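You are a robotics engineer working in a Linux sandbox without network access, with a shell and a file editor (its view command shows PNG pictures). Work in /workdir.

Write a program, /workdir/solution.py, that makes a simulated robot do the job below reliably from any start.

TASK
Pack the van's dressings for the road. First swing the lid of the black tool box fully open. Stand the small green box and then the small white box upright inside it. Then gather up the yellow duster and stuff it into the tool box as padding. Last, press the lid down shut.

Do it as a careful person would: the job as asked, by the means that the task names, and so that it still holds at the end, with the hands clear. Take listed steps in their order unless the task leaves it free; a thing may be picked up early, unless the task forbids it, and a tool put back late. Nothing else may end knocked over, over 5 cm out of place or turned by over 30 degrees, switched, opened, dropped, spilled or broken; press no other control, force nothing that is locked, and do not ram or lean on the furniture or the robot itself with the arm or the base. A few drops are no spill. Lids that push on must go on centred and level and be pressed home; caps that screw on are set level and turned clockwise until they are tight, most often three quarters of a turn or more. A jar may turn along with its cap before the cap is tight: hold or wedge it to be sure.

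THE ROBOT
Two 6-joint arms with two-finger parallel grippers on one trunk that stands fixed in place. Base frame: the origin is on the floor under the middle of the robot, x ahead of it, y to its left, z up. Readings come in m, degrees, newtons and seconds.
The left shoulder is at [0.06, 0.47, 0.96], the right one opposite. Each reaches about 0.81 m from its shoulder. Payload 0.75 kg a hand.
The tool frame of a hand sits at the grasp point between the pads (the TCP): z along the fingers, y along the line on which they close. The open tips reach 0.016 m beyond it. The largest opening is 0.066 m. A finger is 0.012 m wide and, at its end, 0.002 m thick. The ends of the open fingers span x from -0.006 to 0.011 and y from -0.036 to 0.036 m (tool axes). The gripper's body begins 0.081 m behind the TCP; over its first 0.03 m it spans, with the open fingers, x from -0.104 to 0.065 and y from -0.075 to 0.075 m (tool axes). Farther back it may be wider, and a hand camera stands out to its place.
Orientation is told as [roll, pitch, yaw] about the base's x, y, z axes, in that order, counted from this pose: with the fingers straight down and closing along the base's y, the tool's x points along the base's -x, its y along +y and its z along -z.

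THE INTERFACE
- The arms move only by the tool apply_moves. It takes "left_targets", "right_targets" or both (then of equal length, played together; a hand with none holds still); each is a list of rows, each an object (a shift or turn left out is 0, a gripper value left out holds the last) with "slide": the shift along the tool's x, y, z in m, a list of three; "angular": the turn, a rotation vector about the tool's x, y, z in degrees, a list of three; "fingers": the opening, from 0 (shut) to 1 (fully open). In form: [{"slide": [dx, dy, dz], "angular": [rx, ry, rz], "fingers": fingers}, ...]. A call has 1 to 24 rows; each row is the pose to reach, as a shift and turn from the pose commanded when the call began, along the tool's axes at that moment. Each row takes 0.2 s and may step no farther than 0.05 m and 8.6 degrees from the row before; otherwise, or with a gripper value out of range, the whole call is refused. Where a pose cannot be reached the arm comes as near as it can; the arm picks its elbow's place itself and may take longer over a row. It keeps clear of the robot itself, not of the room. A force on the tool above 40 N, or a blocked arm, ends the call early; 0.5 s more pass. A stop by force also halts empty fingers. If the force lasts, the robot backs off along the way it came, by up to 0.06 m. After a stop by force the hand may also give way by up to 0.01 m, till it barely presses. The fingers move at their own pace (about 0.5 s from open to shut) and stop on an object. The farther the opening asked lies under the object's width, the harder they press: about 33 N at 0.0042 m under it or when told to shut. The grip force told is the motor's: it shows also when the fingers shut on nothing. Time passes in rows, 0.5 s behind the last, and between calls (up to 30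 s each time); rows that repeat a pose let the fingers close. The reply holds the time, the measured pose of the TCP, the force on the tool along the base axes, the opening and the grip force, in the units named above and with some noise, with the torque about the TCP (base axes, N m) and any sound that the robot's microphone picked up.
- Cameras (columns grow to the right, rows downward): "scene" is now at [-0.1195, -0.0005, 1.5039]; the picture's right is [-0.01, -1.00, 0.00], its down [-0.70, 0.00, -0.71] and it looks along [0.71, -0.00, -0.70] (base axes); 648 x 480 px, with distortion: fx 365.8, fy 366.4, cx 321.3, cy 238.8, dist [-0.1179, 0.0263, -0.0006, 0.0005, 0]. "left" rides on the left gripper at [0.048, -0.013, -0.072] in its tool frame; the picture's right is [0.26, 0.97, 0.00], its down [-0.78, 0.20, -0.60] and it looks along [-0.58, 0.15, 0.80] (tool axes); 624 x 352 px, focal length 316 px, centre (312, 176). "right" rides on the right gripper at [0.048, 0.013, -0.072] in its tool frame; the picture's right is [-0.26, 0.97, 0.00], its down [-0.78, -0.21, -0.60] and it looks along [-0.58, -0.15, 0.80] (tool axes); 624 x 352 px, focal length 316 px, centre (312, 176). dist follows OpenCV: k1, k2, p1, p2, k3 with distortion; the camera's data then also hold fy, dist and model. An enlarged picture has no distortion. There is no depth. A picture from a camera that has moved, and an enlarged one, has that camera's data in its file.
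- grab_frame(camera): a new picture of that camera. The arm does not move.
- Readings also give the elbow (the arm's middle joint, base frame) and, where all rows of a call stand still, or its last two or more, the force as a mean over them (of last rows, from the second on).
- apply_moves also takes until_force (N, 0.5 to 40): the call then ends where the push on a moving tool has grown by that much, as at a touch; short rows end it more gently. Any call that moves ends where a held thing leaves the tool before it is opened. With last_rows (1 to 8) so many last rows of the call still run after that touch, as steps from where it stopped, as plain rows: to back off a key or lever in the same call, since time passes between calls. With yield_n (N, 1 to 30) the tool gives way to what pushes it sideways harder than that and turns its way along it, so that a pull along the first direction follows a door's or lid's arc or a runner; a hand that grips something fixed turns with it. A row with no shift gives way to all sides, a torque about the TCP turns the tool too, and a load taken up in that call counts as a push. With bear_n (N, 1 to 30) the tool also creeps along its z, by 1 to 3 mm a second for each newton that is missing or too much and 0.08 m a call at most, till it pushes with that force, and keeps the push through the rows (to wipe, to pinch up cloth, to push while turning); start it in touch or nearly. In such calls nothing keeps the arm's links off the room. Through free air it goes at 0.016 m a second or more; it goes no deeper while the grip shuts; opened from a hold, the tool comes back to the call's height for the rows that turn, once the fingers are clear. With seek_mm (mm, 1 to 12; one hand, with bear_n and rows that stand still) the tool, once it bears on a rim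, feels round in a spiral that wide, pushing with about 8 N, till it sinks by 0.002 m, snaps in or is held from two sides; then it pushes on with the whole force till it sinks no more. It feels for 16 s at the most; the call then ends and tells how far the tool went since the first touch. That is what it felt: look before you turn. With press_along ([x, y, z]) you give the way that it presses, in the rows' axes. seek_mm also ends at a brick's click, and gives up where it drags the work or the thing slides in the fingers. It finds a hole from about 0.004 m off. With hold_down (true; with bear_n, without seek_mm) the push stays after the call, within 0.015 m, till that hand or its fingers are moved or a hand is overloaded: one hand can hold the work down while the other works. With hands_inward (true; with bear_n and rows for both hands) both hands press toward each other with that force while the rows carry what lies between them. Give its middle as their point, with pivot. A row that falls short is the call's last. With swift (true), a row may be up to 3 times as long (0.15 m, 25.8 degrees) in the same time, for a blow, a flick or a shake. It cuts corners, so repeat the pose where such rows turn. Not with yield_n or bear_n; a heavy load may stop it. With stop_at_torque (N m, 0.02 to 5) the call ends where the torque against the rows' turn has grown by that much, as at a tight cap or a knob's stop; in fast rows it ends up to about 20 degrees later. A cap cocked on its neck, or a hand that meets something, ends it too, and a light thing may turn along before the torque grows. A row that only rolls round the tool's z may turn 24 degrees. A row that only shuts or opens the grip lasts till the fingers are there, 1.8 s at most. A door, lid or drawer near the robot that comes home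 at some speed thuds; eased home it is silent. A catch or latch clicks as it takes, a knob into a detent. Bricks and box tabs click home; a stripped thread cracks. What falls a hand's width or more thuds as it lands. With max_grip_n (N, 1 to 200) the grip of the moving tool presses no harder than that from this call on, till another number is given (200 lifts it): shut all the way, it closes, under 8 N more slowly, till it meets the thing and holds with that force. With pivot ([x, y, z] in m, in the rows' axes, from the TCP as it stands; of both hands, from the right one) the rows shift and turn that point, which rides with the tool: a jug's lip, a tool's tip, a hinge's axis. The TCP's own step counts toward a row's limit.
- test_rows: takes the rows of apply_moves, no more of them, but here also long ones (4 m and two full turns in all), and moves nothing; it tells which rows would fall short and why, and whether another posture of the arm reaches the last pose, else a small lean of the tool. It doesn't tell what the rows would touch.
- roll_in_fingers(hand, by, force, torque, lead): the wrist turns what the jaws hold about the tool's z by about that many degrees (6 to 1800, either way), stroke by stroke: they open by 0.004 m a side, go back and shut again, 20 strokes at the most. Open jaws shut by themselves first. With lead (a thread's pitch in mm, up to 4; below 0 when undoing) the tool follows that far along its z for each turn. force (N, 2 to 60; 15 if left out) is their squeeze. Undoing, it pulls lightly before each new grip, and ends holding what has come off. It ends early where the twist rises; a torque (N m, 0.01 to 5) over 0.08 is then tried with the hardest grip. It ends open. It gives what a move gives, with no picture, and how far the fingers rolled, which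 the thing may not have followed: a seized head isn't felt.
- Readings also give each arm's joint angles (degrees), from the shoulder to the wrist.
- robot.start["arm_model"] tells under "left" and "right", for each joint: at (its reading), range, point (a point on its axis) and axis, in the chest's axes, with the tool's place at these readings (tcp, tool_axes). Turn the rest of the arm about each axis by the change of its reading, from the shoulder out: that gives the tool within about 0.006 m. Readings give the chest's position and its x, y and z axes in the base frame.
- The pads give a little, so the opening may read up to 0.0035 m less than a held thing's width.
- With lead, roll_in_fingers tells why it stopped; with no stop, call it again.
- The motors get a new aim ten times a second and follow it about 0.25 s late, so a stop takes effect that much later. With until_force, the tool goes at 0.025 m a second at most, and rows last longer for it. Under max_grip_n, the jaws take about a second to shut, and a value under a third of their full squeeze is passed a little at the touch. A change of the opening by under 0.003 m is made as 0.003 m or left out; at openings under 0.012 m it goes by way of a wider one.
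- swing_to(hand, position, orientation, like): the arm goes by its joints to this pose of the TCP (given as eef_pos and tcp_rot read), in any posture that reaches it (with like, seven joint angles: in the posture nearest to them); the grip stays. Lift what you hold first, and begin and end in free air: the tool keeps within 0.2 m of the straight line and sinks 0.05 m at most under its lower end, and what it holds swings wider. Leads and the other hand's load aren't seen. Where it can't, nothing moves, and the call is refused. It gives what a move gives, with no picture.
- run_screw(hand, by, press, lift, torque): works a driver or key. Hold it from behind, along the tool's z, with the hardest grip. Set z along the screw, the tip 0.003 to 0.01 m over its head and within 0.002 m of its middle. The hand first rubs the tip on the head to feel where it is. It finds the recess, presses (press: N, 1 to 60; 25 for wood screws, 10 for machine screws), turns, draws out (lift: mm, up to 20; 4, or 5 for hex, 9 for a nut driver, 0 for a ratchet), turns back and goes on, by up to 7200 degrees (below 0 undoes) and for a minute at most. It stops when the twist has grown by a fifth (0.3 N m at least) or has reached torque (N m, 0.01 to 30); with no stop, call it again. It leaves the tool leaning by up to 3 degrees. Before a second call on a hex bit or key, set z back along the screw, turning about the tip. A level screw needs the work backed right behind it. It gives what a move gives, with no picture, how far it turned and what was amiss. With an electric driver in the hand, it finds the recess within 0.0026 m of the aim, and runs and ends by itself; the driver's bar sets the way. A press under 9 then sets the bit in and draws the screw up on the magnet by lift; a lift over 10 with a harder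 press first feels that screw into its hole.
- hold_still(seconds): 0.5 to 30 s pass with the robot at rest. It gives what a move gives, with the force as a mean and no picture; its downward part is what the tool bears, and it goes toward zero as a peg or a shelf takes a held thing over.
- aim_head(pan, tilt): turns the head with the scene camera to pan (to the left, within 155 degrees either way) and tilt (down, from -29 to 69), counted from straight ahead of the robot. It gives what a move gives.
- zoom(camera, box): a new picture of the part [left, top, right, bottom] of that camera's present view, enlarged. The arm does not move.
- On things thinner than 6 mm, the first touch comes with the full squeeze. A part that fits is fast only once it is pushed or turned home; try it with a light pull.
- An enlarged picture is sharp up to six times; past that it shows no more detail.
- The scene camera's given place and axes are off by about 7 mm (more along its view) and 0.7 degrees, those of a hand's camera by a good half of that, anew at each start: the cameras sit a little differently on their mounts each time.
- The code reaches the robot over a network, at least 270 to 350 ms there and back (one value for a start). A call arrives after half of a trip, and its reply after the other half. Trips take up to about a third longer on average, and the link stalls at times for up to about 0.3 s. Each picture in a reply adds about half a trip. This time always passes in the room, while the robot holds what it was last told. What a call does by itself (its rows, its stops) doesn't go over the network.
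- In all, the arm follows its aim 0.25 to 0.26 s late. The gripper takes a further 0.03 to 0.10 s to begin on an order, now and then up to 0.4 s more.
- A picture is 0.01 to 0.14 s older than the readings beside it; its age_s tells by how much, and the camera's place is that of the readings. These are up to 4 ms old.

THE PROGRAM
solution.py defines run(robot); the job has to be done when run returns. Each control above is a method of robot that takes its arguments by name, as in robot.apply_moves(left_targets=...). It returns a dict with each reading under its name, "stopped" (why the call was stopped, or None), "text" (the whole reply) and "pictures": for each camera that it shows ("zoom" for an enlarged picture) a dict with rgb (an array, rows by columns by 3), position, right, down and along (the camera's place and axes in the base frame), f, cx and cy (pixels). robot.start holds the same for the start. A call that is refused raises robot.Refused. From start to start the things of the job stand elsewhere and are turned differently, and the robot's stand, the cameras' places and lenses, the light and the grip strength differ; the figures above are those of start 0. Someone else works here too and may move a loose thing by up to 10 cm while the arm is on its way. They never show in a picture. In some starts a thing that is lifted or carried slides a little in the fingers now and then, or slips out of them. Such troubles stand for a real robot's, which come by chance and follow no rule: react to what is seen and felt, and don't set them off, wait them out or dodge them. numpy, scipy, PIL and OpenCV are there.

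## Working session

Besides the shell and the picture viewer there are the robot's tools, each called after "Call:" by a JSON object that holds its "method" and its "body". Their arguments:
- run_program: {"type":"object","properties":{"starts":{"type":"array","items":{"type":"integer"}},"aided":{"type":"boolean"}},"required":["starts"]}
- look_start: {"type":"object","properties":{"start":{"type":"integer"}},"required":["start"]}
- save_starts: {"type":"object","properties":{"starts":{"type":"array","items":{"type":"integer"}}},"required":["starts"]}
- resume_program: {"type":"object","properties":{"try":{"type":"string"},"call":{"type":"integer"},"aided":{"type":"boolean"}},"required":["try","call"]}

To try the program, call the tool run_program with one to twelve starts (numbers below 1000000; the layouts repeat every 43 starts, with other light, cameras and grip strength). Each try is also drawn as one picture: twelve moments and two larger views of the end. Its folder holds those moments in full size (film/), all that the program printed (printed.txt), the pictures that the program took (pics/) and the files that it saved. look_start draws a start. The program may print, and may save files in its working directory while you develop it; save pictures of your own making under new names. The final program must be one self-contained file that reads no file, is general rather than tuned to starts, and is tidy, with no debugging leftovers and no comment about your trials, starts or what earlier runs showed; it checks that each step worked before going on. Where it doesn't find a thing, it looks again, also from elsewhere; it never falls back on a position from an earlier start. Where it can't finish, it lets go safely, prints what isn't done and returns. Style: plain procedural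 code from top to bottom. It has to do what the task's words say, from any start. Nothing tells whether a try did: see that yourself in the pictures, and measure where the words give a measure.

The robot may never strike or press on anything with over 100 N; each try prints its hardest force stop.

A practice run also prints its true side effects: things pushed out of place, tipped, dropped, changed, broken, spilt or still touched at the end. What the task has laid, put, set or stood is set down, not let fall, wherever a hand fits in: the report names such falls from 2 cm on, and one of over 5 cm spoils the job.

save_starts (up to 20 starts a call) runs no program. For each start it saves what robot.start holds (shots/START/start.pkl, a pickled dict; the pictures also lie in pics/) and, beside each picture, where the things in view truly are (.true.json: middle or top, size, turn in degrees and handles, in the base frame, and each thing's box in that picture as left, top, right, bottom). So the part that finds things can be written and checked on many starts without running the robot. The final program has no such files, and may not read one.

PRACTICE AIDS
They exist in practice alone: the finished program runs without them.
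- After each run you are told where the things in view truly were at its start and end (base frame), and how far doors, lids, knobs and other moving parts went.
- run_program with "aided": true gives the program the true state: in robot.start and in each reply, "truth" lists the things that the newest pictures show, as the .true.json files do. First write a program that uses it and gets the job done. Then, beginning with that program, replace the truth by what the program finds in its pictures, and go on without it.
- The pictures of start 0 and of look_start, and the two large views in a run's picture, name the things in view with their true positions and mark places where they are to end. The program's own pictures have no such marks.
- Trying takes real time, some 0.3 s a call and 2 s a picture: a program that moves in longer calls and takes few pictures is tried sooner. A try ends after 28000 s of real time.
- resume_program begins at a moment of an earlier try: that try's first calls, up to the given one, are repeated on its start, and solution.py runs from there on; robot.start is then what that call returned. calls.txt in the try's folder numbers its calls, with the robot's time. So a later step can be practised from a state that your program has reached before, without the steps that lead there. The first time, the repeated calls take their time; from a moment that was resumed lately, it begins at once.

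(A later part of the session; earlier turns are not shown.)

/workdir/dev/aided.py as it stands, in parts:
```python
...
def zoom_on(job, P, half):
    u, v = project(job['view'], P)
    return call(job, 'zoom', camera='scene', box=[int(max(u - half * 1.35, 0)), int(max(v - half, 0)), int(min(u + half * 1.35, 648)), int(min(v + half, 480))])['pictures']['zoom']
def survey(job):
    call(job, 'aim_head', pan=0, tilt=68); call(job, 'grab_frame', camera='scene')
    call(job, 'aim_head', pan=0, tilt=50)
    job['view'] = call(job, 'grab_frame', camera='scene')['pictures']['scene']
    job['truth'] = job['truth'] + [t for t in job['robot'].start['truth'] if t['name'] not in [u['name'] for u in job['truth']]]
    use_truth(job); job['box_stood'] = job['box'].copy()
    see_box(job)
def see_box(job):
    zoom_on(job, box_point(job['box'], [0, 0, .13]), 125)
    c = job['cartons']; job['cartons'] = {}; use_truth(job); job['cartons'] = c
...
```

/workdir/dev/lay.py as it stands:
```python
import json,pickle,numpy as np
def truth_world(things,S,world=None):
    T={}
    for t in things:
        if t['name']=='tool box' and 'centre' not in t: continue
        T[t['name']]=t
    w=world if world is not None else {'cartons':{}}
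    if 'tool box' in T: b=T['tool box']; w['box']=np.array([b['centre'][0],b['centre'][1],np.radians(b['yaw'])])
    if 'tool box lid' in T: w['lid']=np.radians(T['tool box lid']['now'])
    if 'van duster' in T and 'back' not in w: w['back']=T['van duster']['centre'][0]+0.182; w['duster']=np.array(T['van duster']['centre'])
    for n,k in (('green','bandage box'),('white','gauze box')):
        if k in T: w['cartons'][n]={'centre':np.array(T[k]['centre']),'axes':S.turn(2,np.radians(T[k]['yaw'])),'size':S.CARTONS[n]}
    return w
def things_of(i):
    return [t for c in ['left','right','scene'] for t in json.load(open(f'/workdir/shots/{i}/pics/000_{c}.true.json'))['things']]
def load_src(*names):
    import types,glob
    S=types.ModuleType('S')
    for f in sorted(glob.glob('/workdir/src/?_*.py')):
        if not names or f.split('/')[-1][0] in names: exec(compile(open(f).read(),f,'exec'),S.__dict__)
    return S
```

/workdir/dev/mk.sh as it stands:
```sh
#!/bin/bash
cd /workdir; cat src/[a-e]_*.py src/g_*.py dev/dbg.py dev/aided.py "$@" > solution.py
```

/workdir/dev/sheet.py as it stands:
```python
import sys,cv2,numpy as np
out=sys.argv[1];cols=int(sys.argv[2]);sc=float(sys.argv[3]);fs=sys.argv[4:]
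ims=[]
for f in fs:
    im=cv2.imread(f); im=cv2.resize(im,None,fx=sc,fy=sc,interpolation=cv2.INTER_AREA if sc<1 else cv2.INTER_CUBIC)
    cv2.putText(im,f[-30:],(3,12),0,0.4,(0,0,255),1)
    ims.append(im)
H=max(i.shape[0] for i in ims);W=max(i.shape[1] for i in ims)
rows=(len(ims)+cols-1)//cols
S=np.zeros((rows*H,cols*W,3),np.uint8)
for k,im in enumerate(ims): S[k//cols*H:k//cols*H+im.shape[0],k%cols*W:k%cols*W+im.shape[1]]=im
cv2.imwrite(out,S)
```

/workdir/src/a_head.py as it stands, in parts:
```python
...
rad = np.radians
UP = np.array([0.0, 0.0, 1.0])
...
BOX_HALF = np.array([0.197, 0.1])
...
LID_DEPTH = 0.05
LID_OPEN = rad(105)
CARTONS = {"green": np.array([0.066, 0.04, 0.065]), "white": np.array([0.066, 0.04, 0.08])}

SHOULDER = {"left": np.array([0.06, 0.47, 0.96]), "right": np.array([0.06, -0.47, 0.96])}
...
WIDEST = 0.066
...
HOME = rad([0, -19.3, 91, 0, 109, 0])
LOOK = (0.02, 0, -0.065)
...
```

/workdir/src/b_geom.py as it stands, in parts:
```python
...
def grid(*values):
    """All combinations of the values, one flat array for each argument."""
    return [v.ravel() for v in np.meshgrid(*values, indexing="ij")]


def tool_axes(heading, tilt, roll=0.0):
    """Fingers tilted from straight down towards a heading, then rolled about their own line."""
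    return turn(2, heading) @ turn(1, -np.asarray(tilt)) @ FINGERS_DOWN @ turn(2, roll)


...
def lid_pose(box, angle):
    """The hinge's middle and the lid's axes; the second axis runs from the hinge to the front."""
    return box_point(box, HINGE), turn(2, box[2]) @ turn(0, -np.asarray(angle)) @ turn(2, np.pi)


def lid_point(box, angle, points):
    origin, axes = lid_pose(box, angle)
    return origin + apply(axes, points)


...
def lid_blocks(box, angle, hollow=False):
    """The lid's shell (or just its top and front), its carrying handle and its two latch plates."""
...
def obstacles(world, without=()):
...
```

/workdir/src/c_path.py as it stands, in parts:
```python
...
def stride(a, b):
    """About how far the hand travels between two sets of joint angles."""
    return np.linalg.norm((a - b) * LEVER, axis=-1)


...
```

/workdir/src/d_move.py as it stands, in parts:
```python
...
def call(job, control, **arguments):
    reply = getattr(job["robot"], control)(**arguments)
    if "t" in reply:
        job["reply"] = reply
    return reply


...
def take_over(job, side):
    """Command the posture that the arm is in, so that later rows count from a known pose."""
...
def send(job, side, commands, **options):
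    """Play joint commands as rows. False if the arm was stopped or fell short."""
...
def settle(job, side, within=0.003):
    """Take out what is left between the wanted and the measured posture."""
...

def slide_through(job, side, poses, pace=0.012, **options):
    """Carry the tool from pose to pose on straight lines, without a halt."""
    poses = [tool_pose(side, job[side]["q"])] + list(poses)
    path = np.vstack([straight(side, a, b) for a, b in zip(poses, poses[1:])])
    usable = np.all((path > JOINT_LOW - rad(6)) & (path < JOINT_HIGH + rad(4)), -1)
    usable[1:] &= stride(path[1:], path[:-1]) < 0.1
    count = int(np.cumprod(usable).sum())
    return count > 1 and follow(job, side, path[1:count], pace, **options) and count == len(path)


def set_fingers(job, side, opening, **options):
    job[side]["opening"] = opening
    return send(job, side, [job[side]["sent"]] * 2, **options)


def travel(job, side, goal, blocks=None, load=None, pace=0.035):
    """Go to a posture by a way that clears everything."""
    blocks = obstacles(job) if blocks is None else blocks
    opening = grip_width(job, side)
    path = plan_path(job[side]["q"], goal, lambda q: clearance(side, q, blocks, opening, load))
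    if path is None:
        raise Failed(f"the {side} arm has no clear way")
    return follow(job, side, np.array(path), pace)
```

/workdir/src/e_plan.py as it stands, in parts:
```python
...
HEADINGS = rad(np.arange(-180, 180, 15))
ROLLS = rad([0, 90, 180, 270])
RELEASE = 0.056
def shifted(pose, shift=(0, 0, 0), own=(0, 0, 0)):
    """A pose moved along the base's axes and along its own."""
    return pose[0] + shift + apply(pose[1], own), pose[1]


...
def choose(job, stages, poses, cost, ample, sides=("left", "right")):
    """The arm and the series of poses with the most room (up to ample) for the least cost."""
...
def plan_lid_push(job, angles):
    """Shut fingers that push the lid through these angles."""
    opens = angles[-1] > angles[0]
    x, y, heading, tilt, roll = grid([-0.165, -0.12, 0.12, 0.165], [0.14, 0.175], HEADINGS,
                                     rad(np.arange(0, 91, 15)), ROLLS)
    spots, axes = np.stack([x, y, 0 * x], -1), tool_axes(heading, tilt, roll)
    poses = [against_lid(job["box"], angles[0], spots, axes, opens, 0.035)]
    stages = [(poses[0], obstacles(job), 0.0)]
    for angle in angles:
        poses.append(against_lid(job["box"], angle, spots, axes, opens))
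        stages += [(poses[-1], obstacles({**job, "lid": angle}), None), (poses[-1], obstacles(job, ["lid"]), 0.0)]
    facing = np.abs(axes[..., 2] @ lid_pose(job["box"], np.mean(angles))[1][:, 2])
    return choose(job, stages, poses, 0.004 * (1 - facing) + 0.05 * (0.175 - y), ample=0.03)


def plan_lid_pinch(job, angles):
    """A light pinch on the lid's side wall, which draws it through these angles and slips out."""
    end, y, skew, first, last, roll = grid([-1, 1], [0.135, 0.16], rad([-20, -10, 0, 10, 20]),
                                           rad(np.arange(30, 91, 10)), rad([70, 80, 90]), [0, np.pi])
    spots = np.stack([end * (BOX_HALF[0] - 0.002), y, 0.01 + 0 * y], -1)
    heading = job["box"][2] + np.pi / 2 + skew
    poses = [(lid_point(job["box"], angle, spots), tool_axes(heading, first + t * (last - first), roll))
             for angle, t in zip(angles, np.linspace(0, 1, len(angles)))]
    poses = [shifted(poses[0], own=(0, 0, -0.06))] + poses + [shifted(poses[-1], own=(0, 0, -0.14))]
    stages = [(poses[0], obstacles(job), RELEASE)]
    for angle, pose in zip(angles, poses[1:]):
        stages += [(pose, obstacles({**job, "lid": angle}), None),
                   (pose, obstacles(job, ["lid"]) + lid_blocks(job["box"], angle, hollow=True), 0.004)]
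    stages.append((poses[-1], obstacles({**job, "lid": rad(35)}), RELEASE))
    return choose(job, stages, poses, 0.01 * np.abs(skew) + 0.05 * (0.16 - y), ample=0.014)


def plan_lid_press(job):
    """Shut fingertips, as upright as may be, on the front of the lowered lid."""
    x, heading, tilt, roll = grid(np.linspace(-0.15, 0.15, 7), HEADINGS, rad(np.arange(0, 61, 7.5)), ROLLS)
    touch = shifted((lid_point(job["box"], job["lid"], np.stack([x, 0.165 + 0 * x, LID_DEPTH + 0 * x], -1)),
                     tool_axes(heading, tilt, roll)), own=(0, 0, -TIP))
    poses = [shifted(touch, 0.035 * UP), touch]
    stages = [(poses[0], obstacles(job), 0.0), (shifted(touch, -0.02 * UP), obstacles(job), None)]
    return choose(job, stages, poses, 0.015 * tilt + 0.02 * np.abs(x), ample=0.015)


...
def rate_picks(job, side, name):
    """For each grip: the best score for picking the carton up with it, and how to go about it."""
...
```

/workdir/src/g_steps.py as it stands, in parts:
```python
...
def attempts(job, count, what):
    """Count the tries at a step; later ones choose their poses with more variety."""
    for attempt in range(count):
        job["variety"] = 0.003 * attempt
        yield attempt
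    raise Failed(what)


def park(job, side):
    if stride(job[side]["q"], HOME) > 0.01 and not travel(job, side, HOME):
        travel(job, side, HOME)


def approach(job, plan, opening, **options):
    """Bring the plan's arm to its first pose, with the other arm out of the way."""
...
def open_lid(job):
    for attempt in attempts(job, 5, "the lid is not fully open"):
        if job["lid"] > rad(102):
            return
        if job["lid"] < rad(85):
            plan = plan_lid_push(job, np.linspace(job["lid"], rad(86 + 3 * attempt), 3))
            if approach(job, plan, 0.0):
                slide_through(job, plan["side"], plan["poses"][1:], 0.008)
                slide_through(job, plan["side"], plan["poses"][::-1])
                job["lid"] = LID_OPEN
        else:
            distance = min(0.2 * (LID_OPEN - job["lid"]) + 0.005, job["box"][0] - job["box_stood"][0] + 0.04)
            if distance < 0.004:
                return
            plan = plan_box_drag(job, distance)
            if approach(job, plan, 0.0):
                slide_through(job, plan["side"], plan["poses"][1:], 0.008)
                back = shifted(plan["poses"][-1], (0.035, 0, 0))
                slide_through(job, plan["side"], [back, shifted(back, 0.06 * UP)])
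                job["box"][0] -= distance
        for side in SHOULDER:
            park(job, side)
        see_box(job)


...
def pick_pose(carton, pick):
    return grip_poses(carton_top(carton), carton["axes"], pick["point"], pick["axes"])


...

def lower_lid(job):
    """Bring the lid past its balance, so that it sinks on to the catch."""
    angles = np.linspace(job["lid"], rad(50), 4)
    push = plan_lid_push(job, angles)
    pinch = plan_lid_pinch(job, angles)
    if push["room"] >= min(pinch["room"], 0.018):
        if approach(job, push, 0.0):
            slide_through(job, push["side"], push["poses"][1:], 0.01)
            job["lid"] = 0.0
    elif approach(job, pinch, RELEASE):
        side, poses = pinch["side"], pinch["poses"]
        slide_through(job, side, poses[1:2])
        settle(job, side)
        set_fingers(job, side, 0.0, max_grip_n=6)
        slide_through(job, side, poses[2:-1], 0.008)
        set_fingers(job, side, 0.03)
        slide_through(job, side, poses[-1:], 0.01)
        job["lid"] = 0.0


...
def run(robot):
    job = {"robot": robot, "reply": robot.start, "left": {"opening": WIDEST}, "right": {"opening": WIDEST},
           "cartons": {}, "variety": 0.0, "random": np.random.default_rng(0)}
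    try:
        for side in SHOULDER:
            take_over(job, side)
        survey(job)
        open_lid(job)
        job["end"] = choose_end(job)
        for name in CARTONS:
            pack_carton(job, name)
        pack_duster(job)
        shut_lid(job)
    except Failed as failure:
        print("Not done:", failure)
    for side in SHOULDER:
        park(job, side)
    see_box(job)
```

```bash
cd /workdir; python dev/showlog.py runs/012_start19 | cut -c1-260
```

```text
1 sw l 0.9 [300 471 1158] e [0 0 0] F [3 0 6] g66.0/0 lid68.0 G[380 -278 912]-121/0 W[278 -309 920]27/0 box[350 60 941]-90/0
2 sw r 2.0 [300 -470 1158] e [0 0 0] F [2 0 4] g66.0/0
3 aim_head 
4 grab_frame scene
5 aim_head 
6 grab_frame scene
7 zoom scene
   # plan_lid_push right room 0.032 pick None cpu 0.1
8 ap r 8.4 [300 -470 1158] e [0 0 0] F [2 0 6] g0.0/25
9 ap r 14.2 [311 -98 1095] e [-30 -42 -58] F [1 2 6] g0.0/25
10 ap r 17.0 [340 -58 1150] e [-1 -2 -3] F [1 4 5] g0.0/26
11 ap r 18.2 [340 -57 1151] e [-1 -1 -2] F [-5 -19 -4] g0.0/26
12 ap r 23.9 [462 -56 1180] e [-9 0 -1] F [-13 -23 -7] g0.0/25 lid105.0 box[349 60 942]-90/0
13 ap r 25.3 [472 -56 1180] e [1 0 -2] F [-12 -23 -7] g0.0/25
14 ap r 29.7 [342 -55 1147] e [2 1 -6] F [6 23 1] g0.0/25
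15 ap r 35.4 [299 -470 1155] e [-1 0 -2] F [12 0 9] g0.0/25
16 ap r 36.4 [299 -471 1155] e [-1 0 -2] F [11 2 8] g0.0/25
17 zoom scene
   # choose_end -> 1
18 zoom scene
   # TAKE green right room 0.022
19 ap r 46.4 [299 -471 1155] e [-1 0 -2] F [11 0 6] g66.0/0
20 ap r 49.5 [369 -296 992] e [0 -1 -2] F [2 0 7] g66.0/0
21 grab_frame right
22 ap r 51.8 [378 -279 966] e [-2 0 -2] F [-12 -8 -2] g66.0/0
23 ap r 53.1 [378 -278 966] e [-1 1 -2] F [-3 -3 -8] g66.0/0
24 ap r 55.3 [377 -278 928] e [-3 0 -1] F [2 2 7] g66.0/0
25 ap r 58.5 [377 -278 927] e [-3 0 -3] F [5 4 10] g39.6/9 G[378 -277 913]-121/0
26 ap r 60.3 [377 -278 964] e [-3 1 -5] F [-1 0 -11] g39.6/9 G[378 -277 950]-121/0
   # take_carton -> True
   # STAND green room 0.022 [ 0.349 -0.066  0.917]
27 ap r 66.2 [382 -71 1119] e .. F [-14 -18 -15] g39.6/9 G[386 -62 1109]113/26
28 ap r 68.2 [348 -66 1035] e [-1 0 1] F [-5 -8 -2] g39.6/9 G[348 -60 1021]104/5
29 ap r 70.8 [347 -67 963] e [-2 -1 -5] F [9 14 4] g39.6/9 G[347 -61 950]104/4
30 ap r 72.1 [348 -66 964] e [-1 1 -4] F [-3 -4 -8] g39.6/9 G[348 -60 951]104/4
31 ap r 73.3 [348 -66 966] e [-1 0 -3] F [-2 -2 -11] g39.6/9 G[348 -60 952]104/4
32 ap r 74.7 [348 -66 948] e [-1 0 1] F [5 7 5] g39.6/9 G[348 -60 935]105/5
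33 ap r 77.0 [347 -67 929] e [-2 0 8] F [-7 -10 -4] g38.9/9 G[347 -61 917]106/1 stopped in row 7 (right hand): the force on the tool changed by as much as was asked; the commanded pose now lies on the row's line, as far along as the tool got
34 sw r 78.0 [348 -67 930] e [0 0 0] F [6 8 4] g38.9/10
35 ap r 79.5 [347 -67 930] e [0 0 0] F [5 4 2] g56.1/0 G[348 -61 916]106/0
36 ap r 82.9 [348 -66 1031] e [-1 0 -2] F [-13 -19 -11] g56.1/0
   # stand_carton -> True
37 grab_frame right
38 zoom scene
   # TAKE white right room 0.039
39 ap r 86.4 [347 -67 1032] e [-1 0 -1] F [-15 -19 -10] g66.0/0
40 ap r 92.1 [251 -306 1018] e [17 26 27] F [6 8 6] g66.0/0
41 ap r 93.8 [232 -334 989] e [-1 -2 -1] F [6 8 7] g66.0/0
42 grab_frame right
43 ap r 96.6 [260 -319 978] e [0 -1 -1] F [-10 -5 -4] g66.0/0
44 ap r 99.9 [277 -310 942] e [-1 -1 -2] F [-1 1 9] g66.0/0
45 ap r 103.0 [277 -311 941] e [-1 -2 -3] F [2 1 4] g39.3/10 W[276 -306 920]28/0
46 ap r 105.0 [277 -312 983] e [-1 -2 -1] F [2 1 -11] g39.3/10 W[277 -308 962]27/0
   # take_carton -> True
   # STAND white room 0.02 [0.366 0.039 0.924]
47 ap r 110.8 [364 -31 1122] e .. F [-11 -16 -11] g39.3/9 W[364 -23 1102]51/8
48 ap r 113.3 [363 38 1047] e [-3 0 -1] F [-13 -22 -11] g39.3/10 W[362 44 1027]59/1
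49 ap r 114.6 [367 38 1048] e [1 0 0] F [-10 -14 -5] g39.3/9 W[366 44 1028]59/1
50 ap r 117.2 [366 37 981] e [1 -2 -3] F [2 4 7] g39.3/10 W[364 43 961]60/1
51 ap r 118.4 [367 37 981] e [1 -1 -3] F [-12 -18 -4] g39.3/9 W[365 43 961]60/1
52 ap r 119.7 [368 38 982] e [2 0 -1] F [-1 0 -6] g39.3/9 W[365 44 962]60/1
53 ap r 121.1 [367 35 961] e [1 -4 -2] F [4 4 6] g39.3/9 W[364 41 941]60/1
54 ap r 123.2 [367 36 944] e [1 -3 8] F [-3 -7 -3] g39.3/9 W[364 42 924]61/1 box[349 60 941]-90/0 stopped in row 6 (right hand): the force on the tool changed by as much as was asked; the commanded pose now lies on the row's line, as far along as the tool got
55 sw r 124.3 [367 35 945] e [-1 -1 0] F [5 7 1] g38.9/10 W[364 41 924]61/1
56 ap r 125.9 [367 35 945] e [0 -1 1] F [5 7 3] g56.1/0 W[364 41 924]61/0
57 ap r 129.2 [364 38 1044] e [-2 -1 -5] F [-4 -9 -10] g56.1/0
   # stand_carton -> True
58 grab_frame right
59 ap r 135.1 [300 -469 1154] e [0 1 -3] F [13 1 10] g56.1/0
60 zoom scene
61 grab_frame scene
   # {'name': 'van duster', 'centre': [0.423, 0.4, 0.881], 'corners': [[0.246, 0.294, 0.881], [0.604, 0.31, 0.881], [0.593, 0.512, 0.881], [0.234, 0.496, 0.882]], 'top_z': 0.882, 'own_corners': [[0.234, 0.496, 0.882], [0.246, 0.294, 0.881], [0.604, 0.31, 0.881
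   # plan_duster_lift left left room 0.022 pick None cpu 0.1
62 ap l 138.8 [421 400 955] e [-1 0 -1] F [2 0 6] g66.0/0
63 ap l 140.8 [422 400 902] e [-1 0 -2] F [3 -1 6] g66.0/0
64 ap l 143.7 [427 400 897] e [4 0 -8] F [8 -3 24] g65.7/0
65 ap l 150.7 [427 400 897] e [4 1 -7] F [4 1 23] g3.0/14
66 sw l 151.8 [427 401 897] e [0 0 0] F [0 0 3] g3.0/13
67 ap l 156.4 [422 401 1154] e [-1 1 -2] F [-18 3 -15] g3.0/14
   # take_duster -> True
68 ap l 161.0 [348 160 1229] e [0 -1 -2] F [-13 16 -22] g2.6/13
69 hold_still 
70 ap l 168.6 [347 162 987] e [-2 2 57] F [0 -1 7] g2.6/13
71 ap l 170.7 [348 161 928] e [-1 1 -2] F [1 0 6] g2.6/13
72 ap l 173.0 [348 161 928] e [-1 1 -2] F [2 -2 3] g39.9/0
73 ap l 177.2 [349 160 1150] e [1 0 -5] F [0 1 -10] g39.9/0
   # lower_duster -> True
74 grab_frame left
75 ap l 181.8 [299 469 1155] e [0 -1 -3] F [12 -1 8] g39.9/0
76 zoom scene
77 grab_frame scene
   # {'name': 'van duster', 'centre': [0.337, 0.167, 0.902], 'corners': [[0.343, 0.06, 0.888], [0.432, 0.162, 0.89], [0.307, 0.251, 0.902], [0.261, 0.137, 0.885]], 'top_z': 0.945, 'own_corners': [[0.335, 0.213, 0.887], [0.336, 0.157, 0.891], [0.325, 0.091, 0.8
78 zoom scene
   # plan_lid_push left room -0.035 pick None cpu 0.1
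   # plan_lid_pinch left room 0.015 pick None cpu 0.2
79 ap l 185.5 [299 469 1155] e [0 -1 -3] F [0 0 -2] g55.8/0
80 ap l 189.2 [468 254 1184] e [-2 -1 1] F [-13 10 -11] g55.8/0
81 ap l 191.5 [498 258 1130] e [-2 2 -3] F [2 -1 8] g55.8/0
82 ap l 192.7 [498 256 1129] e [-1 1 -3] F [-16 8 -10] g55.8/0
83 ap l 193.9 [500 255 1133] e [1 0 1] F [-16 9 -11] g55.8/0
84 ap l 198.3 [501 257 1133] e [2 2 1] F [-15 10 -4] g5.6/6 G[348 -62 916]106/0 W[364 40 924]61/0 box[350 59 942]-90/0
85 ap l 204.0 [469 258 1140] e .. F [15 -9 11] g5.6/6 lid91.0 box[349 59 942]-90/0
86 ap l 209.7 [432 258 1140] e [57 3 26] F [10 -9 8] g5.6/6 lid75.1
87 ap l 215.3 [394 257 1128] e [18 2 14] F [4 -6 5] g5.6/6 lid57.5
88 ap l 218.8 [374 256 1115] e [-2 0 1] F [-1 -1 10] g5.6/6 lid47.2 W[364 41 924]61/0
89 ap l 221.0 [373 256 1115] e [-2 0 0] F [-3 2 -2] g30.4/0 lid37.9 G[347 -62 916]106/0 W[364 40 924]61/0
90 ap l 226.7 [276 257 1108] e [40 1 -6] F [5 -15 -6] g30.7/0 lid35.6 G[328 -49 916]119/0 W[321 55 924]74/0 box[302 70 942]-77/0
91 ap l 229.7 [236 259 1109] e [1 3 -5] F [7 -1 -5] g30.7/0 lid35.9 G[319 -39 916]124/0 W[302 63 924]79/0 box[282 76 942]-72/0
92 ap l 236.0 [298 446 1127] e [-2 -24 -30] F [-7 -2 -7] g31.4/1 lid105.0 G[442 88 916]135/0 W[391 174 924]103/0 box[330 197 942]-47/0
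93 ap l 238.0 [298 469 1157] e [-2 -1 0] F [-12 -2 -13] g31.0/0 G[438 95 916]133/0 W[389 182 924]102/0 box[328 207 942]-48/0
94 zoom scene
   # plan_lid_push left room 0.032 pick None cpu 0.2
   # plan_lid_pinch left room -0.004 pick None cpu 0.0
95 ap l 241.8 [298 468 1158] e [-2 -2 0] F [-10 -3 -10] g1.0/1 G[435 97 917]132/0 W[387 184 924]101/0 box[327 211 942]-49/0
96 ap l 246.5 [397 505 1160] e [0 2 0] F [2 0 4] g0.7/0 G[435 97 916]132/0 W[387 185 924]101/0 box[327 211 941]-49/0
97 ap l 252.1 [302 417 1194] e [59 53 11] F [11 7 10] g0.7/0 lid70.5 box[327 211 942]-49/0
98 ap l 256.6 [242 364 1181] e [0 0 -2] F [10 5 10] g0.7/0 lid2.4 G[434 97 916]132/0 W[387 184 924]101/0 box[327 211 941]-49/0
99 ap l 258.8 [298 470 1158] e [-2 0 1] F [-10 0 -12] g0.7/0
100 zoom scene
   # plan_lid_press left room 0.035 pick None cpu 0.0
101 ap l 263.9 [282 175 1111] e [-2 1 -1] F [-5 7 -4] g0.7/0
102 ap l 265.7 [282 174 1082] e [-2 0 0] F [10 -14 12] g0.7/0 lid2.2 box[327 211 942]-49/0
103 ap l 267.3 [282 174 1081] e [-2 0 8] F [12 -15 20] g0.7/0 lid1.7
104 ap l 268.8 [281 174 1080] e [-3 0 11] F [10 -13 21] g0.7/0 lid1.3
105 ap l 270.2 [281 174 1077] e [-3 0 12] F [8 -13 20] g0.7/0 lid0.3 heard: click
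106 ap l 272.4 [282 174 1111] e [-2 0 -1] F [-9 13 -12] g0.7/0 lid-0.0 box[327 211 941]-49/0
   # press_lid -> True
107 ap l 277.0 [298 472 1154] e [-1 2 -3] F [13 -1 9] g0.7/0
108 zoom scene
```

```bash
cd /workdir; python dev/showlog.py runs/012_start2 60 | cut -c1-220
```

```text
60 ap l 139.3 [472 399 958] e [0 -1 2] F [19 -2 2] g66.1/0
61 ap l 141.4 [473 398 907] e [0 -1 2] F [4 0 7] g66.1/0
62 ap l 144.3 [476 397 898] e [4 -3 -7] F [6 0 21] g65.8/0
63 ap l 146.9 [476 396 897] e [4 -4 -7] F [6 -1 20] g1.7/26
64 sw l 148.0 [476 396 897] e [0 0 0] F [0 0 3] g1.7/26
65 ap l 153.1 [472 402 1155] e [0 2 -1] F [-23 4 -18] g1.7/26
   # take_duster -> True
66 ap l 157.9 [454 141 1228] e [0 0 -2] F [-12 11 -13] g1.4/26
67 hold_still 
68 ap l 165.4 [453 141 959] e [-1 0 -2] F [3 -2 6] g1.4/26
69 ap l 166.5 [453 141 959] e [-1 0 -2] F [4 -2 7] g1.4/26
70 ap l 168.4 [453 141 959] e [-2 -1 -2] F [-2 0 -1] g39.5/0
71 ap l 172.2 [453 140 1160] e [-1 -1 -2] F [-6 3 -12] g39.5/0
   # lower_duster -> True
72 grab_frame left
73 ap l 177.2 [301 471 1154] e [1 1 -3] F [13 -1 8] g39.5/0
74 zoom scene
75 grab_frame scene
   # {'name': 'van duster', 'centre': [0.44, 0.134, 0.902], 'corners': [[0.491, 0.052, 0.885], [0.505, 0.141, 0.889], [0.417, 0.224, 0.9], [0.372, 0.08, 0.893]], 'top_z': 0.958, 'own_corners': [[0.393, 0.124, 0.885], [0.
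76 zoom scene
   # plan_lid_push left room 0.033 pick None cpu 0.2
   # plan_lid_pinch None room -1.0 pick None cpu 0.0
77 ap l 180.4 [300 471 1154] e [1 1 -3] F [12 0 8] g0.0/20
78 ap l 186.4 [253 336 1229] e .. F [0 0 7] g0.0/20
79 ap l 190.4 [204 134 1157] e [-1 2 -2] F [2 14 -9] g0.0/20
80 ap l 191.7 [205 132 1159] e [0 0 0] F [2 16 -8] g0.0/20
81 ap l 197.4 [364 149 1189] e [-42 -5 10] F [-8 14 -9] g0.0/20 lid49.6
82 ap l 199.7 [407 154 1178] e [1 1 -1] F [-9 12 -7] g0.0/19 lid-0.0 heard: click
83 ap l 204.6 [299 470 1155] e [-1 0 -3] F [13 -1 8] g0.0/20
84 zoom scene
   # plan_lid_press left room 0.034 pick None cpu 0.0
85 ap l 209.8 [508 201 1105] e [1 1 1] F [-27 15 -17] g0.0/20
86 ap l 212.2 [506 200 1078] e [0 0 3] F [26 -12 18] g0.0/20 box[465 41 942]96/0
87 ap l 214.2 [506 200 1078] e [-1 0 13] F [25 -12 21] g0.0/19
88 ap l 215.7 [506 200 1078] e [-1 0 17] F [24 -12 22] g0.0/20
89 ap l 217.1 [506 200 1078] e [-1 0 21] F [23 -12 24] g0.0/20
90 ap l 218.6 [506 200 1079] e [-1 0 24] F [22 -10 26] g0.0/20
91 ap l 220.0 [505 200 1079] e [-1 0 29] F [22 -10 28] g0.0/20
92 ap l 221.5 [505 201 1079] e [-1 0 32] F [21 -10 29] g0.0/20
93 ap l 222.9 [505 201 1079] e [-1 0 37] F [21 -10 32] g0.0/20
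94 ap l 224.4 [505 202 1080] e [-2 1 42] F [-18 9 -11] g0.0/0 W[459 -92 924]81/0 box[464 41 941]97/0 stops so far: 1, the hardest at 40 N stopped in row 3 (left hand): the force on the tool passed its limit at 40 N (the 
95 sw l 225.5 [505 202 1080] e [0 0 0] F [0 1 0] g0.0/0 stops so far: 1, the hardest at 40 N
96 ap l 229.3 [506 201 1103] e [-1 1 -1] F [-27 13 -16] g0.0/0 stops so far: 1, the hardest at 40 N
   # press_lid -> False
97 ap l 234.0 [299 470 1155] e [-1 0 -2] F [13 -1 9] g0.0/0 stops so far: 1, the hardest at 40 N
98 zoom scene
```

```bash
cd /workdir; for r in 012_start19 012_start2; do ls -l --time-style=full-iso runs/$r/ runs/$r/pics/*.png | awk '{print $7, $9}' | sed -n '2,40p' | tr '\n' ';' | cut -c1-1500; echo; done; nproc; python dev/showlog.py runs/012_start2 1 59 | grep -E "#|W\[|G\[|box|lid" | cut -c1-170 | tail -32
```

```text
00:00:00.000000000 runs/012_start19/pics/000_right.png;00:00:00.000000000 runs/012_start19/pics/000_scene.png;00:00:00.000000000 runs/012_start19/pics/004_scene.png;00:00:00.000000000 runs/012_start19/pics/006_scene.png;00:00:00.000000000 runs/012_start19/pics/007_zoom.png;00:00:00.000000000 runs/012_start19/pics/021_zoom.png;00:00:00.000000000 runs/012_start19/pics/022_zoom.png;00:00:00.000000000 runs/012_start19/pics/027_right.png;00:00:00.000000000 runs/012_start19/pics/047_right.png;00:00:00.000000000 runs/012_start19/pics/049_zoom.png;00:00:00.000000000 runs/012_start19/pics/054_right.png;00:00:00.000000000 runs/012_start19/pics/074_right.png;00:00:00.000000000 runs/012_start19/pics/077_zoom.png;00:00:00.000000000 runs/012_start19/pics/078_scene.png;00:00:00.000000000 runs/012_start19/pics/095_left.png;00:00:00.000000000 runs/012_start19/pics/098_zoom.png;00:00:00.000000000 runs/012_start19/pics/099_scene.png;00:00:00.000000000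 runs/012_start19/pics/100_zoom.png;00:00:00.000000000 runs/012_start19/pics/120_zoom.png;00:00:00.000000000 runs/012_start19/pics/128_zoom.png;00:00:00.000000000 runs/012_start19/pics/137_zoom.png; ; ; ;00:00:00.000000000 calls.txt;02:34:39.365788356 film;00:00:00.000000000 film.png;02:34:16.537789381 log.pkl;02:34:16.514413579 pics;02:10:03.112867531 printed.txt;02:10:02.838894055 solution.py;

00:00:00.000000000 runs/012_start2/pics/000_right.png;00:00:00.000000000 runs/012_start2/pics/000_scene.png;00:00:00.000000000 runs/012_start2/pics/004_scene.png;00:00:00.000000000 runs/012_start2/pics/006_scene.png;00:00:00.000000000 runs/012_start2/pics/007_zoom.png;00:00:00.000000000 runs/012_start2/pics/017_zoom.png;00:00:00.000000000 runs/012_start2/pics/018_zoom.png;00:00:00.000000000 runs/012_start2/pics/023_right.png;00:00:00.000000000 runs/012_start2/pics/044_right.png;00:00:00.000000000 runs/012_start2/pics/045_zoom.png;00:00:00.000000000 runs/012_start2/pics/050_right.png;00:00:00.000000000 runs/012_start2/pics/068_right.png;00:00:00.000000000 runs/012_start2/pics/071_zoom.png;00:00:00.000000000 runs/012_start2/pics/072_scene.png;00:00:00.000000000 runs/012_start2/pics/093_left.png;00:00:00.000000000 runs/012_start2/pics/096_zoom.png;00:00:00.000000000 runs/012_start2/pics/097_scene.png;00:00:00.000000000 runs/012_start2/pics/098_zoom.png;00:00:00.000000000 runs/012_start2/pics/108_zoom.png;00:00:00.000000000 runs/012_start2/pics/124_zoom.png; ; ; ;00:00:00.000000000 calls.txt;02:28:09.893805847 film;00:00:00.000000000 film.png;02:27:46.565806895 log.pkl;02:27:46.538741217 pics;02:10:01.765854714 printed.txt;02:10:01.457121510 solution.py;

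2
1 sw l 0.9 [300 470 1157] e [0 0 0] F [-2 0 -2] g66.1/0 lid68.0 G[345 -209 912]-14/0 W[435 -362 920]-110/0 box[465 41 941]96/0
   # plan_lid_push left room 0.035 pick None cpu 0.1
10 ap l 19.4 [374 209 1173] e [15 0 -7] F [20 -2 2] g0.0/20 lid105.0 box[465 41 942]96/0
   # choose_end -> -1
   # TAKE green right room 0.011
22 ap r 56.5 [359 -214 928] e [-2 -1 -1] F [0 0 4] g40.0/12 G[346 -205 915]-29/9
23 ap r 58.4 [360 -213 967] e [-1 0 -2] F [-1 0 -9] g40.0/11 G[347 -204 954]-28/9
   # take_carton -> True
   # STAND green room 0.014 [ 0.505 -0.018  0.917]
24 ap r 64.4 [509 -146 1244] e .. F [0 0 -8] g40.0/12 G[517 -130 1239]-106/26
25 ap r 69.0 [497 -34 1031] e [-1 0 -3] F [-24 -20 -9] g40.0/11 G[501 -19 1019]-110/5
26 ap r 70.3 [498 -33 1034] e [0 1 0] F [-22 -20 -10] g40.0/12 G[502 -18 1023]-110/5
27 ap r 73.0 [498 -33 967] e [-1 1 -1] F [4 2 -1] g40.0/11 G[501 -17 956]-110/5
28 ap r 74.4 [497 -34 945] e [-1 0 -3] F [4 4 6] g39.8/12 G[500 -18 934]-110/5
29 ap r 76.7 [498 -33 929] e [0 1 7] F [-9 -7 -4] g39.5/10 G[501 -18 918]-111/3 stopped in row 7 (right hand): the force on the tool changed by as much as was asked; the 
31 ap r 79.2 [497 -34 928] e [-1 0 0] F [-2 -2 -2] g55.4/0 G[499 -17 916]-111/0
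   # stand_carton -> True
   # TAKE white right room 0.048
42 ap r 101.6 [434 -364 981] e [-1 -2 -3] F [-1 0 -10] g38.6/12 W[436 -362 958]-110/0
   # take_carton -> True
   # STAND white room 0.01 [ 0.461 -0.086  0.924]
43 ap r 107.4 [493 -102 1099] e [32 -15 50] F [-15 -12 -10] g38.6/11 W[498 -100 1075]89/16
44 ap r 109.0 [460 -86 1048] e [-1 1 0] F [-21 -19 -12] g38.6/12 W[460 -87 1023]80/3
45 ap r 112.1 [459 -86 976] e [-2 0 -9] F [22 18 4] g38.6/11 W[458 -87 951]80/3
46 ap r 113.4 [461 -86 984] e [0 0 0] F [1 1 -8] g38.6/11 W[460 -87 958]80/3
47 ap r 115.0 [460 -88 964] e [-1 -1 2] F [13 11 4] g38.6/12 W[459 -89 939]80/3
48 ap r 117.4 [461 -90 954] e [0 -4 17] F [-16 -14 -6] g38.6/12 W[460 -90 929]81/1 box[465 41 941]96/0 stopped in row 6 (right hand): the force on the tool changed by as 
49 sw r 118.5 [461 -90 954] e [0 0 0] F [-3 0 -2] g38.6/12 W[460 -91 929]81/1
50 ap r 119.9 [461 -90 954] e [0 0 0] F [6 6 2] g55.7/0 W[460 -92 924]81/0
   # stand_carton -> True
   # {'name': 'van duster', 'centre': [0.473, 0.4, 0.881], 'corners': [[0.296, 0.294, 0.881], [0.654, 0.31, 0.881], [0.643, 0.512, 0.881], [0.284, 0.496, 0.882]], 'top_z'
   # plan_duster_lift left left room 0.021 pick None cpu 0.1
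```

```bash
cd /workdir; R=runs/012_start19/pics; R2=runs/012_start2/pics; ls $R | grep png | tr '\n' ' '; ls $R2 | grep png | tr '\n' ' '; python dev/sheet.py dev/s1.jpg 4 0.62 $(ls $R/*_right.png $R/*_left.png | grep -v 000_) $(ls $R2/*_right.png $R2/*_left.png | grep -v 000_) $(ls $R/*zoom.png | sed -n '6p') $(ls $R2/*zoom.png | sed -n '6p')
```

```text
000_left.png 000_right.png 000_scene.png 004_scene.png 006_scene.png 007_zoom.png 021_zoom.png 022_zoom.png 027_right.png 047_right.png 049_zoom.png 054_right.png 074_right.png 077_zoom.png 078_scene.png 095_left.png 098_zoom.png 099_scene.png 100_zoom.png 120_zoom.png 128_zoom.png 137_zoom.png 000_left.png 000_right.png 000_scene.png 004_scene.png 006_scene.png 007_zoom.png 017_zoom.png 018_zoom.png 023_right.png 044_right.png 045_zoom.png 050_right.png 068_right.png 071_zoom.png 072_scene.png 093_left.png 096_zoom.png 097_scene.png 098_zoom.png 108_zoom.png 124_zoom.png 
```

View /workdir/dev/s1.jpg

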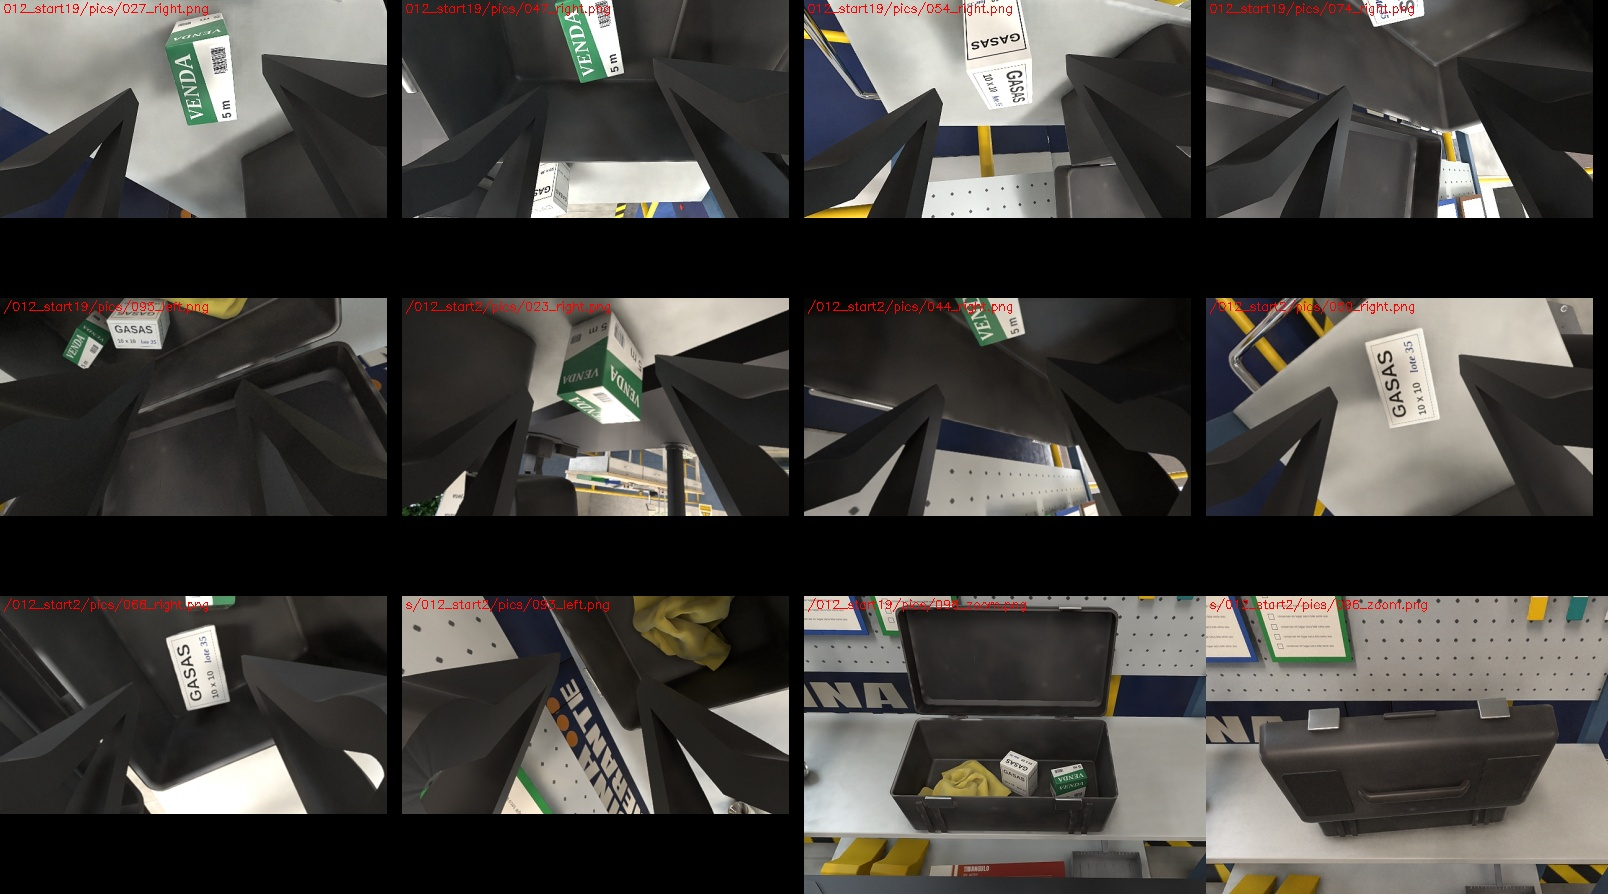

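```bash
cd /workdir; python - <<'E'
p='/workdir/src/e_plan.py'; s=open(p).read()
a=s.index('def plan_lid_pinch'); b=s.index('def plan_lid_press')
s=s[:a]+'''def plan_lid_pinch(job, angles):
    """A light pinch on the lid's side wall, which draws it through these angles and slips out."""
    end, y, skew, first, last, roll = grid([-1, 1], [0.135, 0.15, 0.165], rad([-20, -10, 0, 10, 20]),
                                           rad(np.arange(40, 91, 10)), rad([60, 70, 80, 90]), [0, np.pi])
    spots = np.stack([end * (BOX_HALF[0] - 0.002), y, 0.008 + 0 * y], -1)
    heading = job["box"][2] + np.pi / 2 + skew
    poses = [(lid_point(job["box"], angle, spots), tool_axes(heading, first + t * (last - first), roll))
             for angle, t in zip(angles, np.linspace(0, 1, len(angles)))]
    poses = [shifted(poses[0], own=(0, 0, -0.07))] + poses + [shifted(poses[-1], own=(0, 0, -0.11))]
    stages = [(poses[0], obstacles(job), RELEASE)]
    for angle, pose in zip(angles, poses[1:]):
        stages += [(pose, obstacles({**job, "lid": angle}), None),
                   (pose, obstacles(job, ["lid"]) + lid_blocks(job["box"], angle, hollow=True), 0.004)]
    stages.append((poses[-1], obstacles({**job, "lid": angles[-1]}), RELEASE))
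    cost = 0.01 * np.abs(skew) + 0.15 * (0.165 - y) + 0.003 * np.abs(last - first) + 0.004 * (np.pi / 2 - last)
    return choose(job, stages, poses, cost, 0.015)


'''+s[b:]
s=s.replace("0.165 + 0 * x, LID_DEPTH","0.172 + 0 * x, LID_DEPTH")
open(p,'w').write(s)

p='/workdir/src/d_move.py'; s=open(p).read()
s=s.replace('''    if "t" in reply:
''','''    job["clicked"] |= "click" in reply["text"]
    if "t" in reply:
''')
s=s.replace("poses, pace=0.012, **options","poses, pace=0.025, **options").replace("load=None, pace=0.035","load=None, pace=0.045")
open(p,'w').write(s)

p='/workdir/src/g_steps.py'; s=open(p).read()
s=s.replace('''def park(job, side):
    if stride(job[side]["q"], HOME) > 0.01 and not travel(job, side, HOME):
        travel(job, side, HOME)
''','''def park(job, side, lid_angles=()):
    """Send an arm home, clear of the lid also at angles to which it may have swung."""
    blocks = obstacles(job) + [b for angle in lid_angles for b in lid_blocks(job["box"], angle)]
    if stride(job[side]["q"], HOME) > 0.01 and not travel(job, side, HOME, blocks):
        travel(job, side, HOME, blocks)
''')
s=s.replace('''plan["poses"][1:], 0.008)
                slide_through(job, plan["side"], plan["poses"][::-1])
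                job["lid"] = LID_OPEN
''','''plan["poses"][1:], 0.014)
                slide_through(job, plan["side"], plan["poses"][::-1], 0.035)
                park(job, plan["side"], [rad(87), LID_OPEN])
''')
a=s.index('def lower_lid'); b=s.index('def run')
s=s[:a]+'''def lower_lid(job, attempt):
    """Push the lid past its balance; where no finger fits behind it, draw it that far first."""
    push = plan_lid_push(job, np.linspace(job["lid"], min(rad(52), job["lid"] - rad(15)), 4))
    pinch = plan_lid_pinch(job, np.linspace(job["lid"], LID_POISED - rad(2 * attempt), 3))
    if push["room"] > 0.015 or job["lid"] < rad(80) or push["room"] > pinch["room"]:
        if approach(job, push, 0.0):
            slide_through(job, push["side"], push["poses"][1:], 0.016)
            job["lid"] = 0.0
    elif approach(job, pinch, RELEASE):
        side, poses = pinch["side"], pinch["poses"]
        slide_through(job, side, poses[1:2], 0.015)
        settle(job, side)
        set_fingers(job, side, 0.0, max_grip_n=6)
        slide_through(job, side, poses[2:-1], 0.014)
        settle(job, side)
        set_fingers(job, side, 0.036)
        slide_through(job, side, poses[-1:])
        job["lid"] = LID_POISED


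def press_lid(job, force):
    plan = plan_lid_press(job)
    if not approach(job, plan, 0.0):
        return False
    side, (above, touch) = plan["side"], plan["poses"]
    slide_through(job, side, [shifted(touch, 0.004 * UP)], 0.012)
    send(job, side, [job[side]["sent"]] * 18, bear_n=force, press_along=(-touch[1][2]).tolist())
    take_over(job, side)
    slide_through(job, side, [above])
    return job["clicked"]


def shut_lid(job):
    job["clicked"], force = False, 18
    for attempt in attempts(job, 7, "the lid is not pressed shut"):
        for side in SHOULDER:
            park(job, side)
        see_box(job)
        if job["lid"] > rad(25):
            lower_lid(job, attempt)
        elif press_lid(job, force):
            return
        else:
            force = 30


'''+s[b:]
s=s.replace('"cartons": {}, "variety"','"cartons": {}, "clicked": False, "variety"')
open(p,'w').write(s)
p='/workdir/src/a_head.py'; s=open(p).read()
s=s.replace('LID_OPEN = rad(105)\n','LID_OPEN = rad(105)\nLID_POISED = rad(68)\n')
open(p,'w').write(s)
E
cat > dev/exp3.py <<'E'

def run(robot):
    job = {"robot": robot, "reply": robot.start, "left": {"opening": WIDEST}, "right": {"opening": WIDEST},
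           "cartons": {}, "clicked": False, "variety": 0.0, "random": np.random.default_rng(0)}
    try:
        for side in SHOULDER: take_over(job, side)
        survey(job)
        open_lid(job)
        zoom_on(job, [job['back'] - .2, -.3, .9], 85)
        park(job, 'left')
        for k, name in enumerate(CARTONS):
            job['end'] = 1
            picks = sorted(rate_picks(job, 'right', name), key=lambda p: -p['score'])
            pick = picks[int(job['box'][0] * 1000 + k) % 12]
            if approach(job, {**pick, 'poses': [shifted(pick_pose(job['cartons'][name], pick), own=LOOK)]}, WIDEST):
                call(job, 'grab_frame', camera='right')
        shut_lid(job)
    except Failed as failure:
        print("Not done:", failure)
E
cat > dev/f2.py <<'E'
from lay import *
import time,sys
S=load_src('a','b','c','e'); globals().update({k:v for k,v in S.__dict__.items() if k[0]!='_'})
def d(p):
    if 'side' not in p: return '     none    '
    z=p['poses'][1][1][:,2]
    return '%s%3d t%2d h%4d'%(p['side'][0],max(-99,p['room']*1000),np.degrees(np.arccos(-z[2])),np.degrees(np.arctan2(z[1],z[0])))
for i in (7,11,12,16,18,19,20,23,28,29,30,32,37,38,42):
    w=truth_world(things_of(i),S); w['variety']=0; w['random']=np.random.default_rng(0); t0=time.time()
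    if i in (11,30): w['box'][0]-=.04
    w['lid']=LID_OPEN; w['cartons']={}
    p=plan_lid_pinch(w,rad([105,86,68])); y=(p['poses'][1][0]-lid_pose(w['box'],LID_OPEN)[0])@lid_pose(w['box'],LID_OPEN)[1][:,1]
    w['lid']=rad(74); c=plan_lid_push(w,rad([74,66,59,52]))
    print('%2d %4d'%(i,np.degrees(w['box'][2])),'| pinch',d(p),'y %.3f'%y,'last t%d'%np.degrees(np.arccos(-p['poses'][-1][1][2,2])),'| push',d(c),flush=True)
E
cd dev; python f2.py; cd ..; dev/mk.sh dev/exp3.py; python -c "import solution"
```

```text
 7  -90 | pinch l 20 t90 h   0 y 0.150 last t90 | push l 22 t75 h -75
11  -93 | pinch r 20 t90 h  -3 y 0.150 last t90 | push r 13 t45 h  14
12  -90 | pinch r 20 t90 h   0 y 0.150 last t90 | push r 22 t75 h  75
16  -89 | pinch r 17 t90 h   1 y 0.150 last t90 | push l  0 t90 h -59
18  -91 | pinch r 20 t90 h  -1 y 0.150 last t90 | push r 22 t75 h  59
19  -90 | pinch r 20 t90 h   0 y 0.150 last t90 | push l 23 t29 h -14
20  -83 | pinch l 20 t90 h   6 y 0.150 last t90 | push l 23 t75 h -59
23  -90 | pinch r 20 t90 h   0 y 0.150 last t90 | push l 11 t90 h -59
28  -90 | pinch r 20 t90 h   0 y 0.150 last t90 | push l 24 t29 h   0
29  -90 | pinch r 20 t90 h   0 y 0.150 last t90 | push l 22 t75 h -75
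30  -94 | pinch r 20 t90 h  -4 y 0.150 last t90 | push r 19 t45 h   0
32  -95 | pinch r 20 t90 h  -5 y 0.150 last t90 | push r 25 t75 h  59
37 -103 | pinch r 20 t90 h -13 y 0.150 last t90 | push r 33 t75 h  90
38  -96 | pinch r 20 t90 h  -6 y 0.150 last t90 | push r 27 t59 h  44
42  -90 | pinch r 11 t50 h   0 y 0.135 last t90 | push l -4 t45 h   0
```

```bash
cd /workdir; python - <<'E'
p='/workdir/src/e_plan.py'; s=open(p).read()
s=s.replace('''    x, y, heading, tilt, roll = grid([-0.165, -0.12, 0.12, 0.165], [0.14, 0.175], HEADINGS,
                                     rad(np.arange(0, 91, 15)), ROLLS)''','''    x, y, gap, heading, tilt, roll = grid([-0.17, -0.12, 0.12, 0.17], [0.14, 0.18], [0.02, 0.035], HEADINGS,
                                          rad(np.arange(0, 106, 15)), ROLLS)''')
s=s.replace("opens, 0.035)]","opens, gap[:, None])]").replace("0.05 * (0.175 - y), ample=0.03)","0.05 * (0.18 - y), 0.03)")
open(p,'w').write(s)
p='/workdir/src/a_head.py'; s=open(p).read()
s=s.replace('LID_POISED = rad(68)','LID_POISED = rad(67)')
open(p,'w').write(s)
E
cd dev; sed -i 's/rad(74)/rad(70)/; s/\[74,66,59,52\]/[70,64,58,52]/' f2.py; python f2.py | cut -c1-8,45-; cd ..; dev/mk.sh dev/exp3.py; python -c "import solution"
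```

```text
 7  -90 t90 | push l 29 t59 h -75
11  -93 t90 | push r 21 t45 h  14
12  -90 t90 | push r 29 t59 h  75
16  -89 t90 | push l 19 t45 h -14
18  -91 t90 | push l 29 t29 h   0
19  -90 t90 | push l 29 t29 h -59
20  -83 t90 | push l 28 t29 h -45
23  -90 t90 | push r 19 t90 h  59
28  -90 t90 | push l 29 t29 h -59
29  -90 t90 | push l 29 t59 h -75
30  -94 t90 | push r 21 t45 h  14
32  -95 t90 | push r 28 t75 h  75
37 -103 t90 | push r 33 t75 h 105
38  -96 t90 | push r 30 t59 h  75
42  -90 t90 | push l 19 t45 h   0
```

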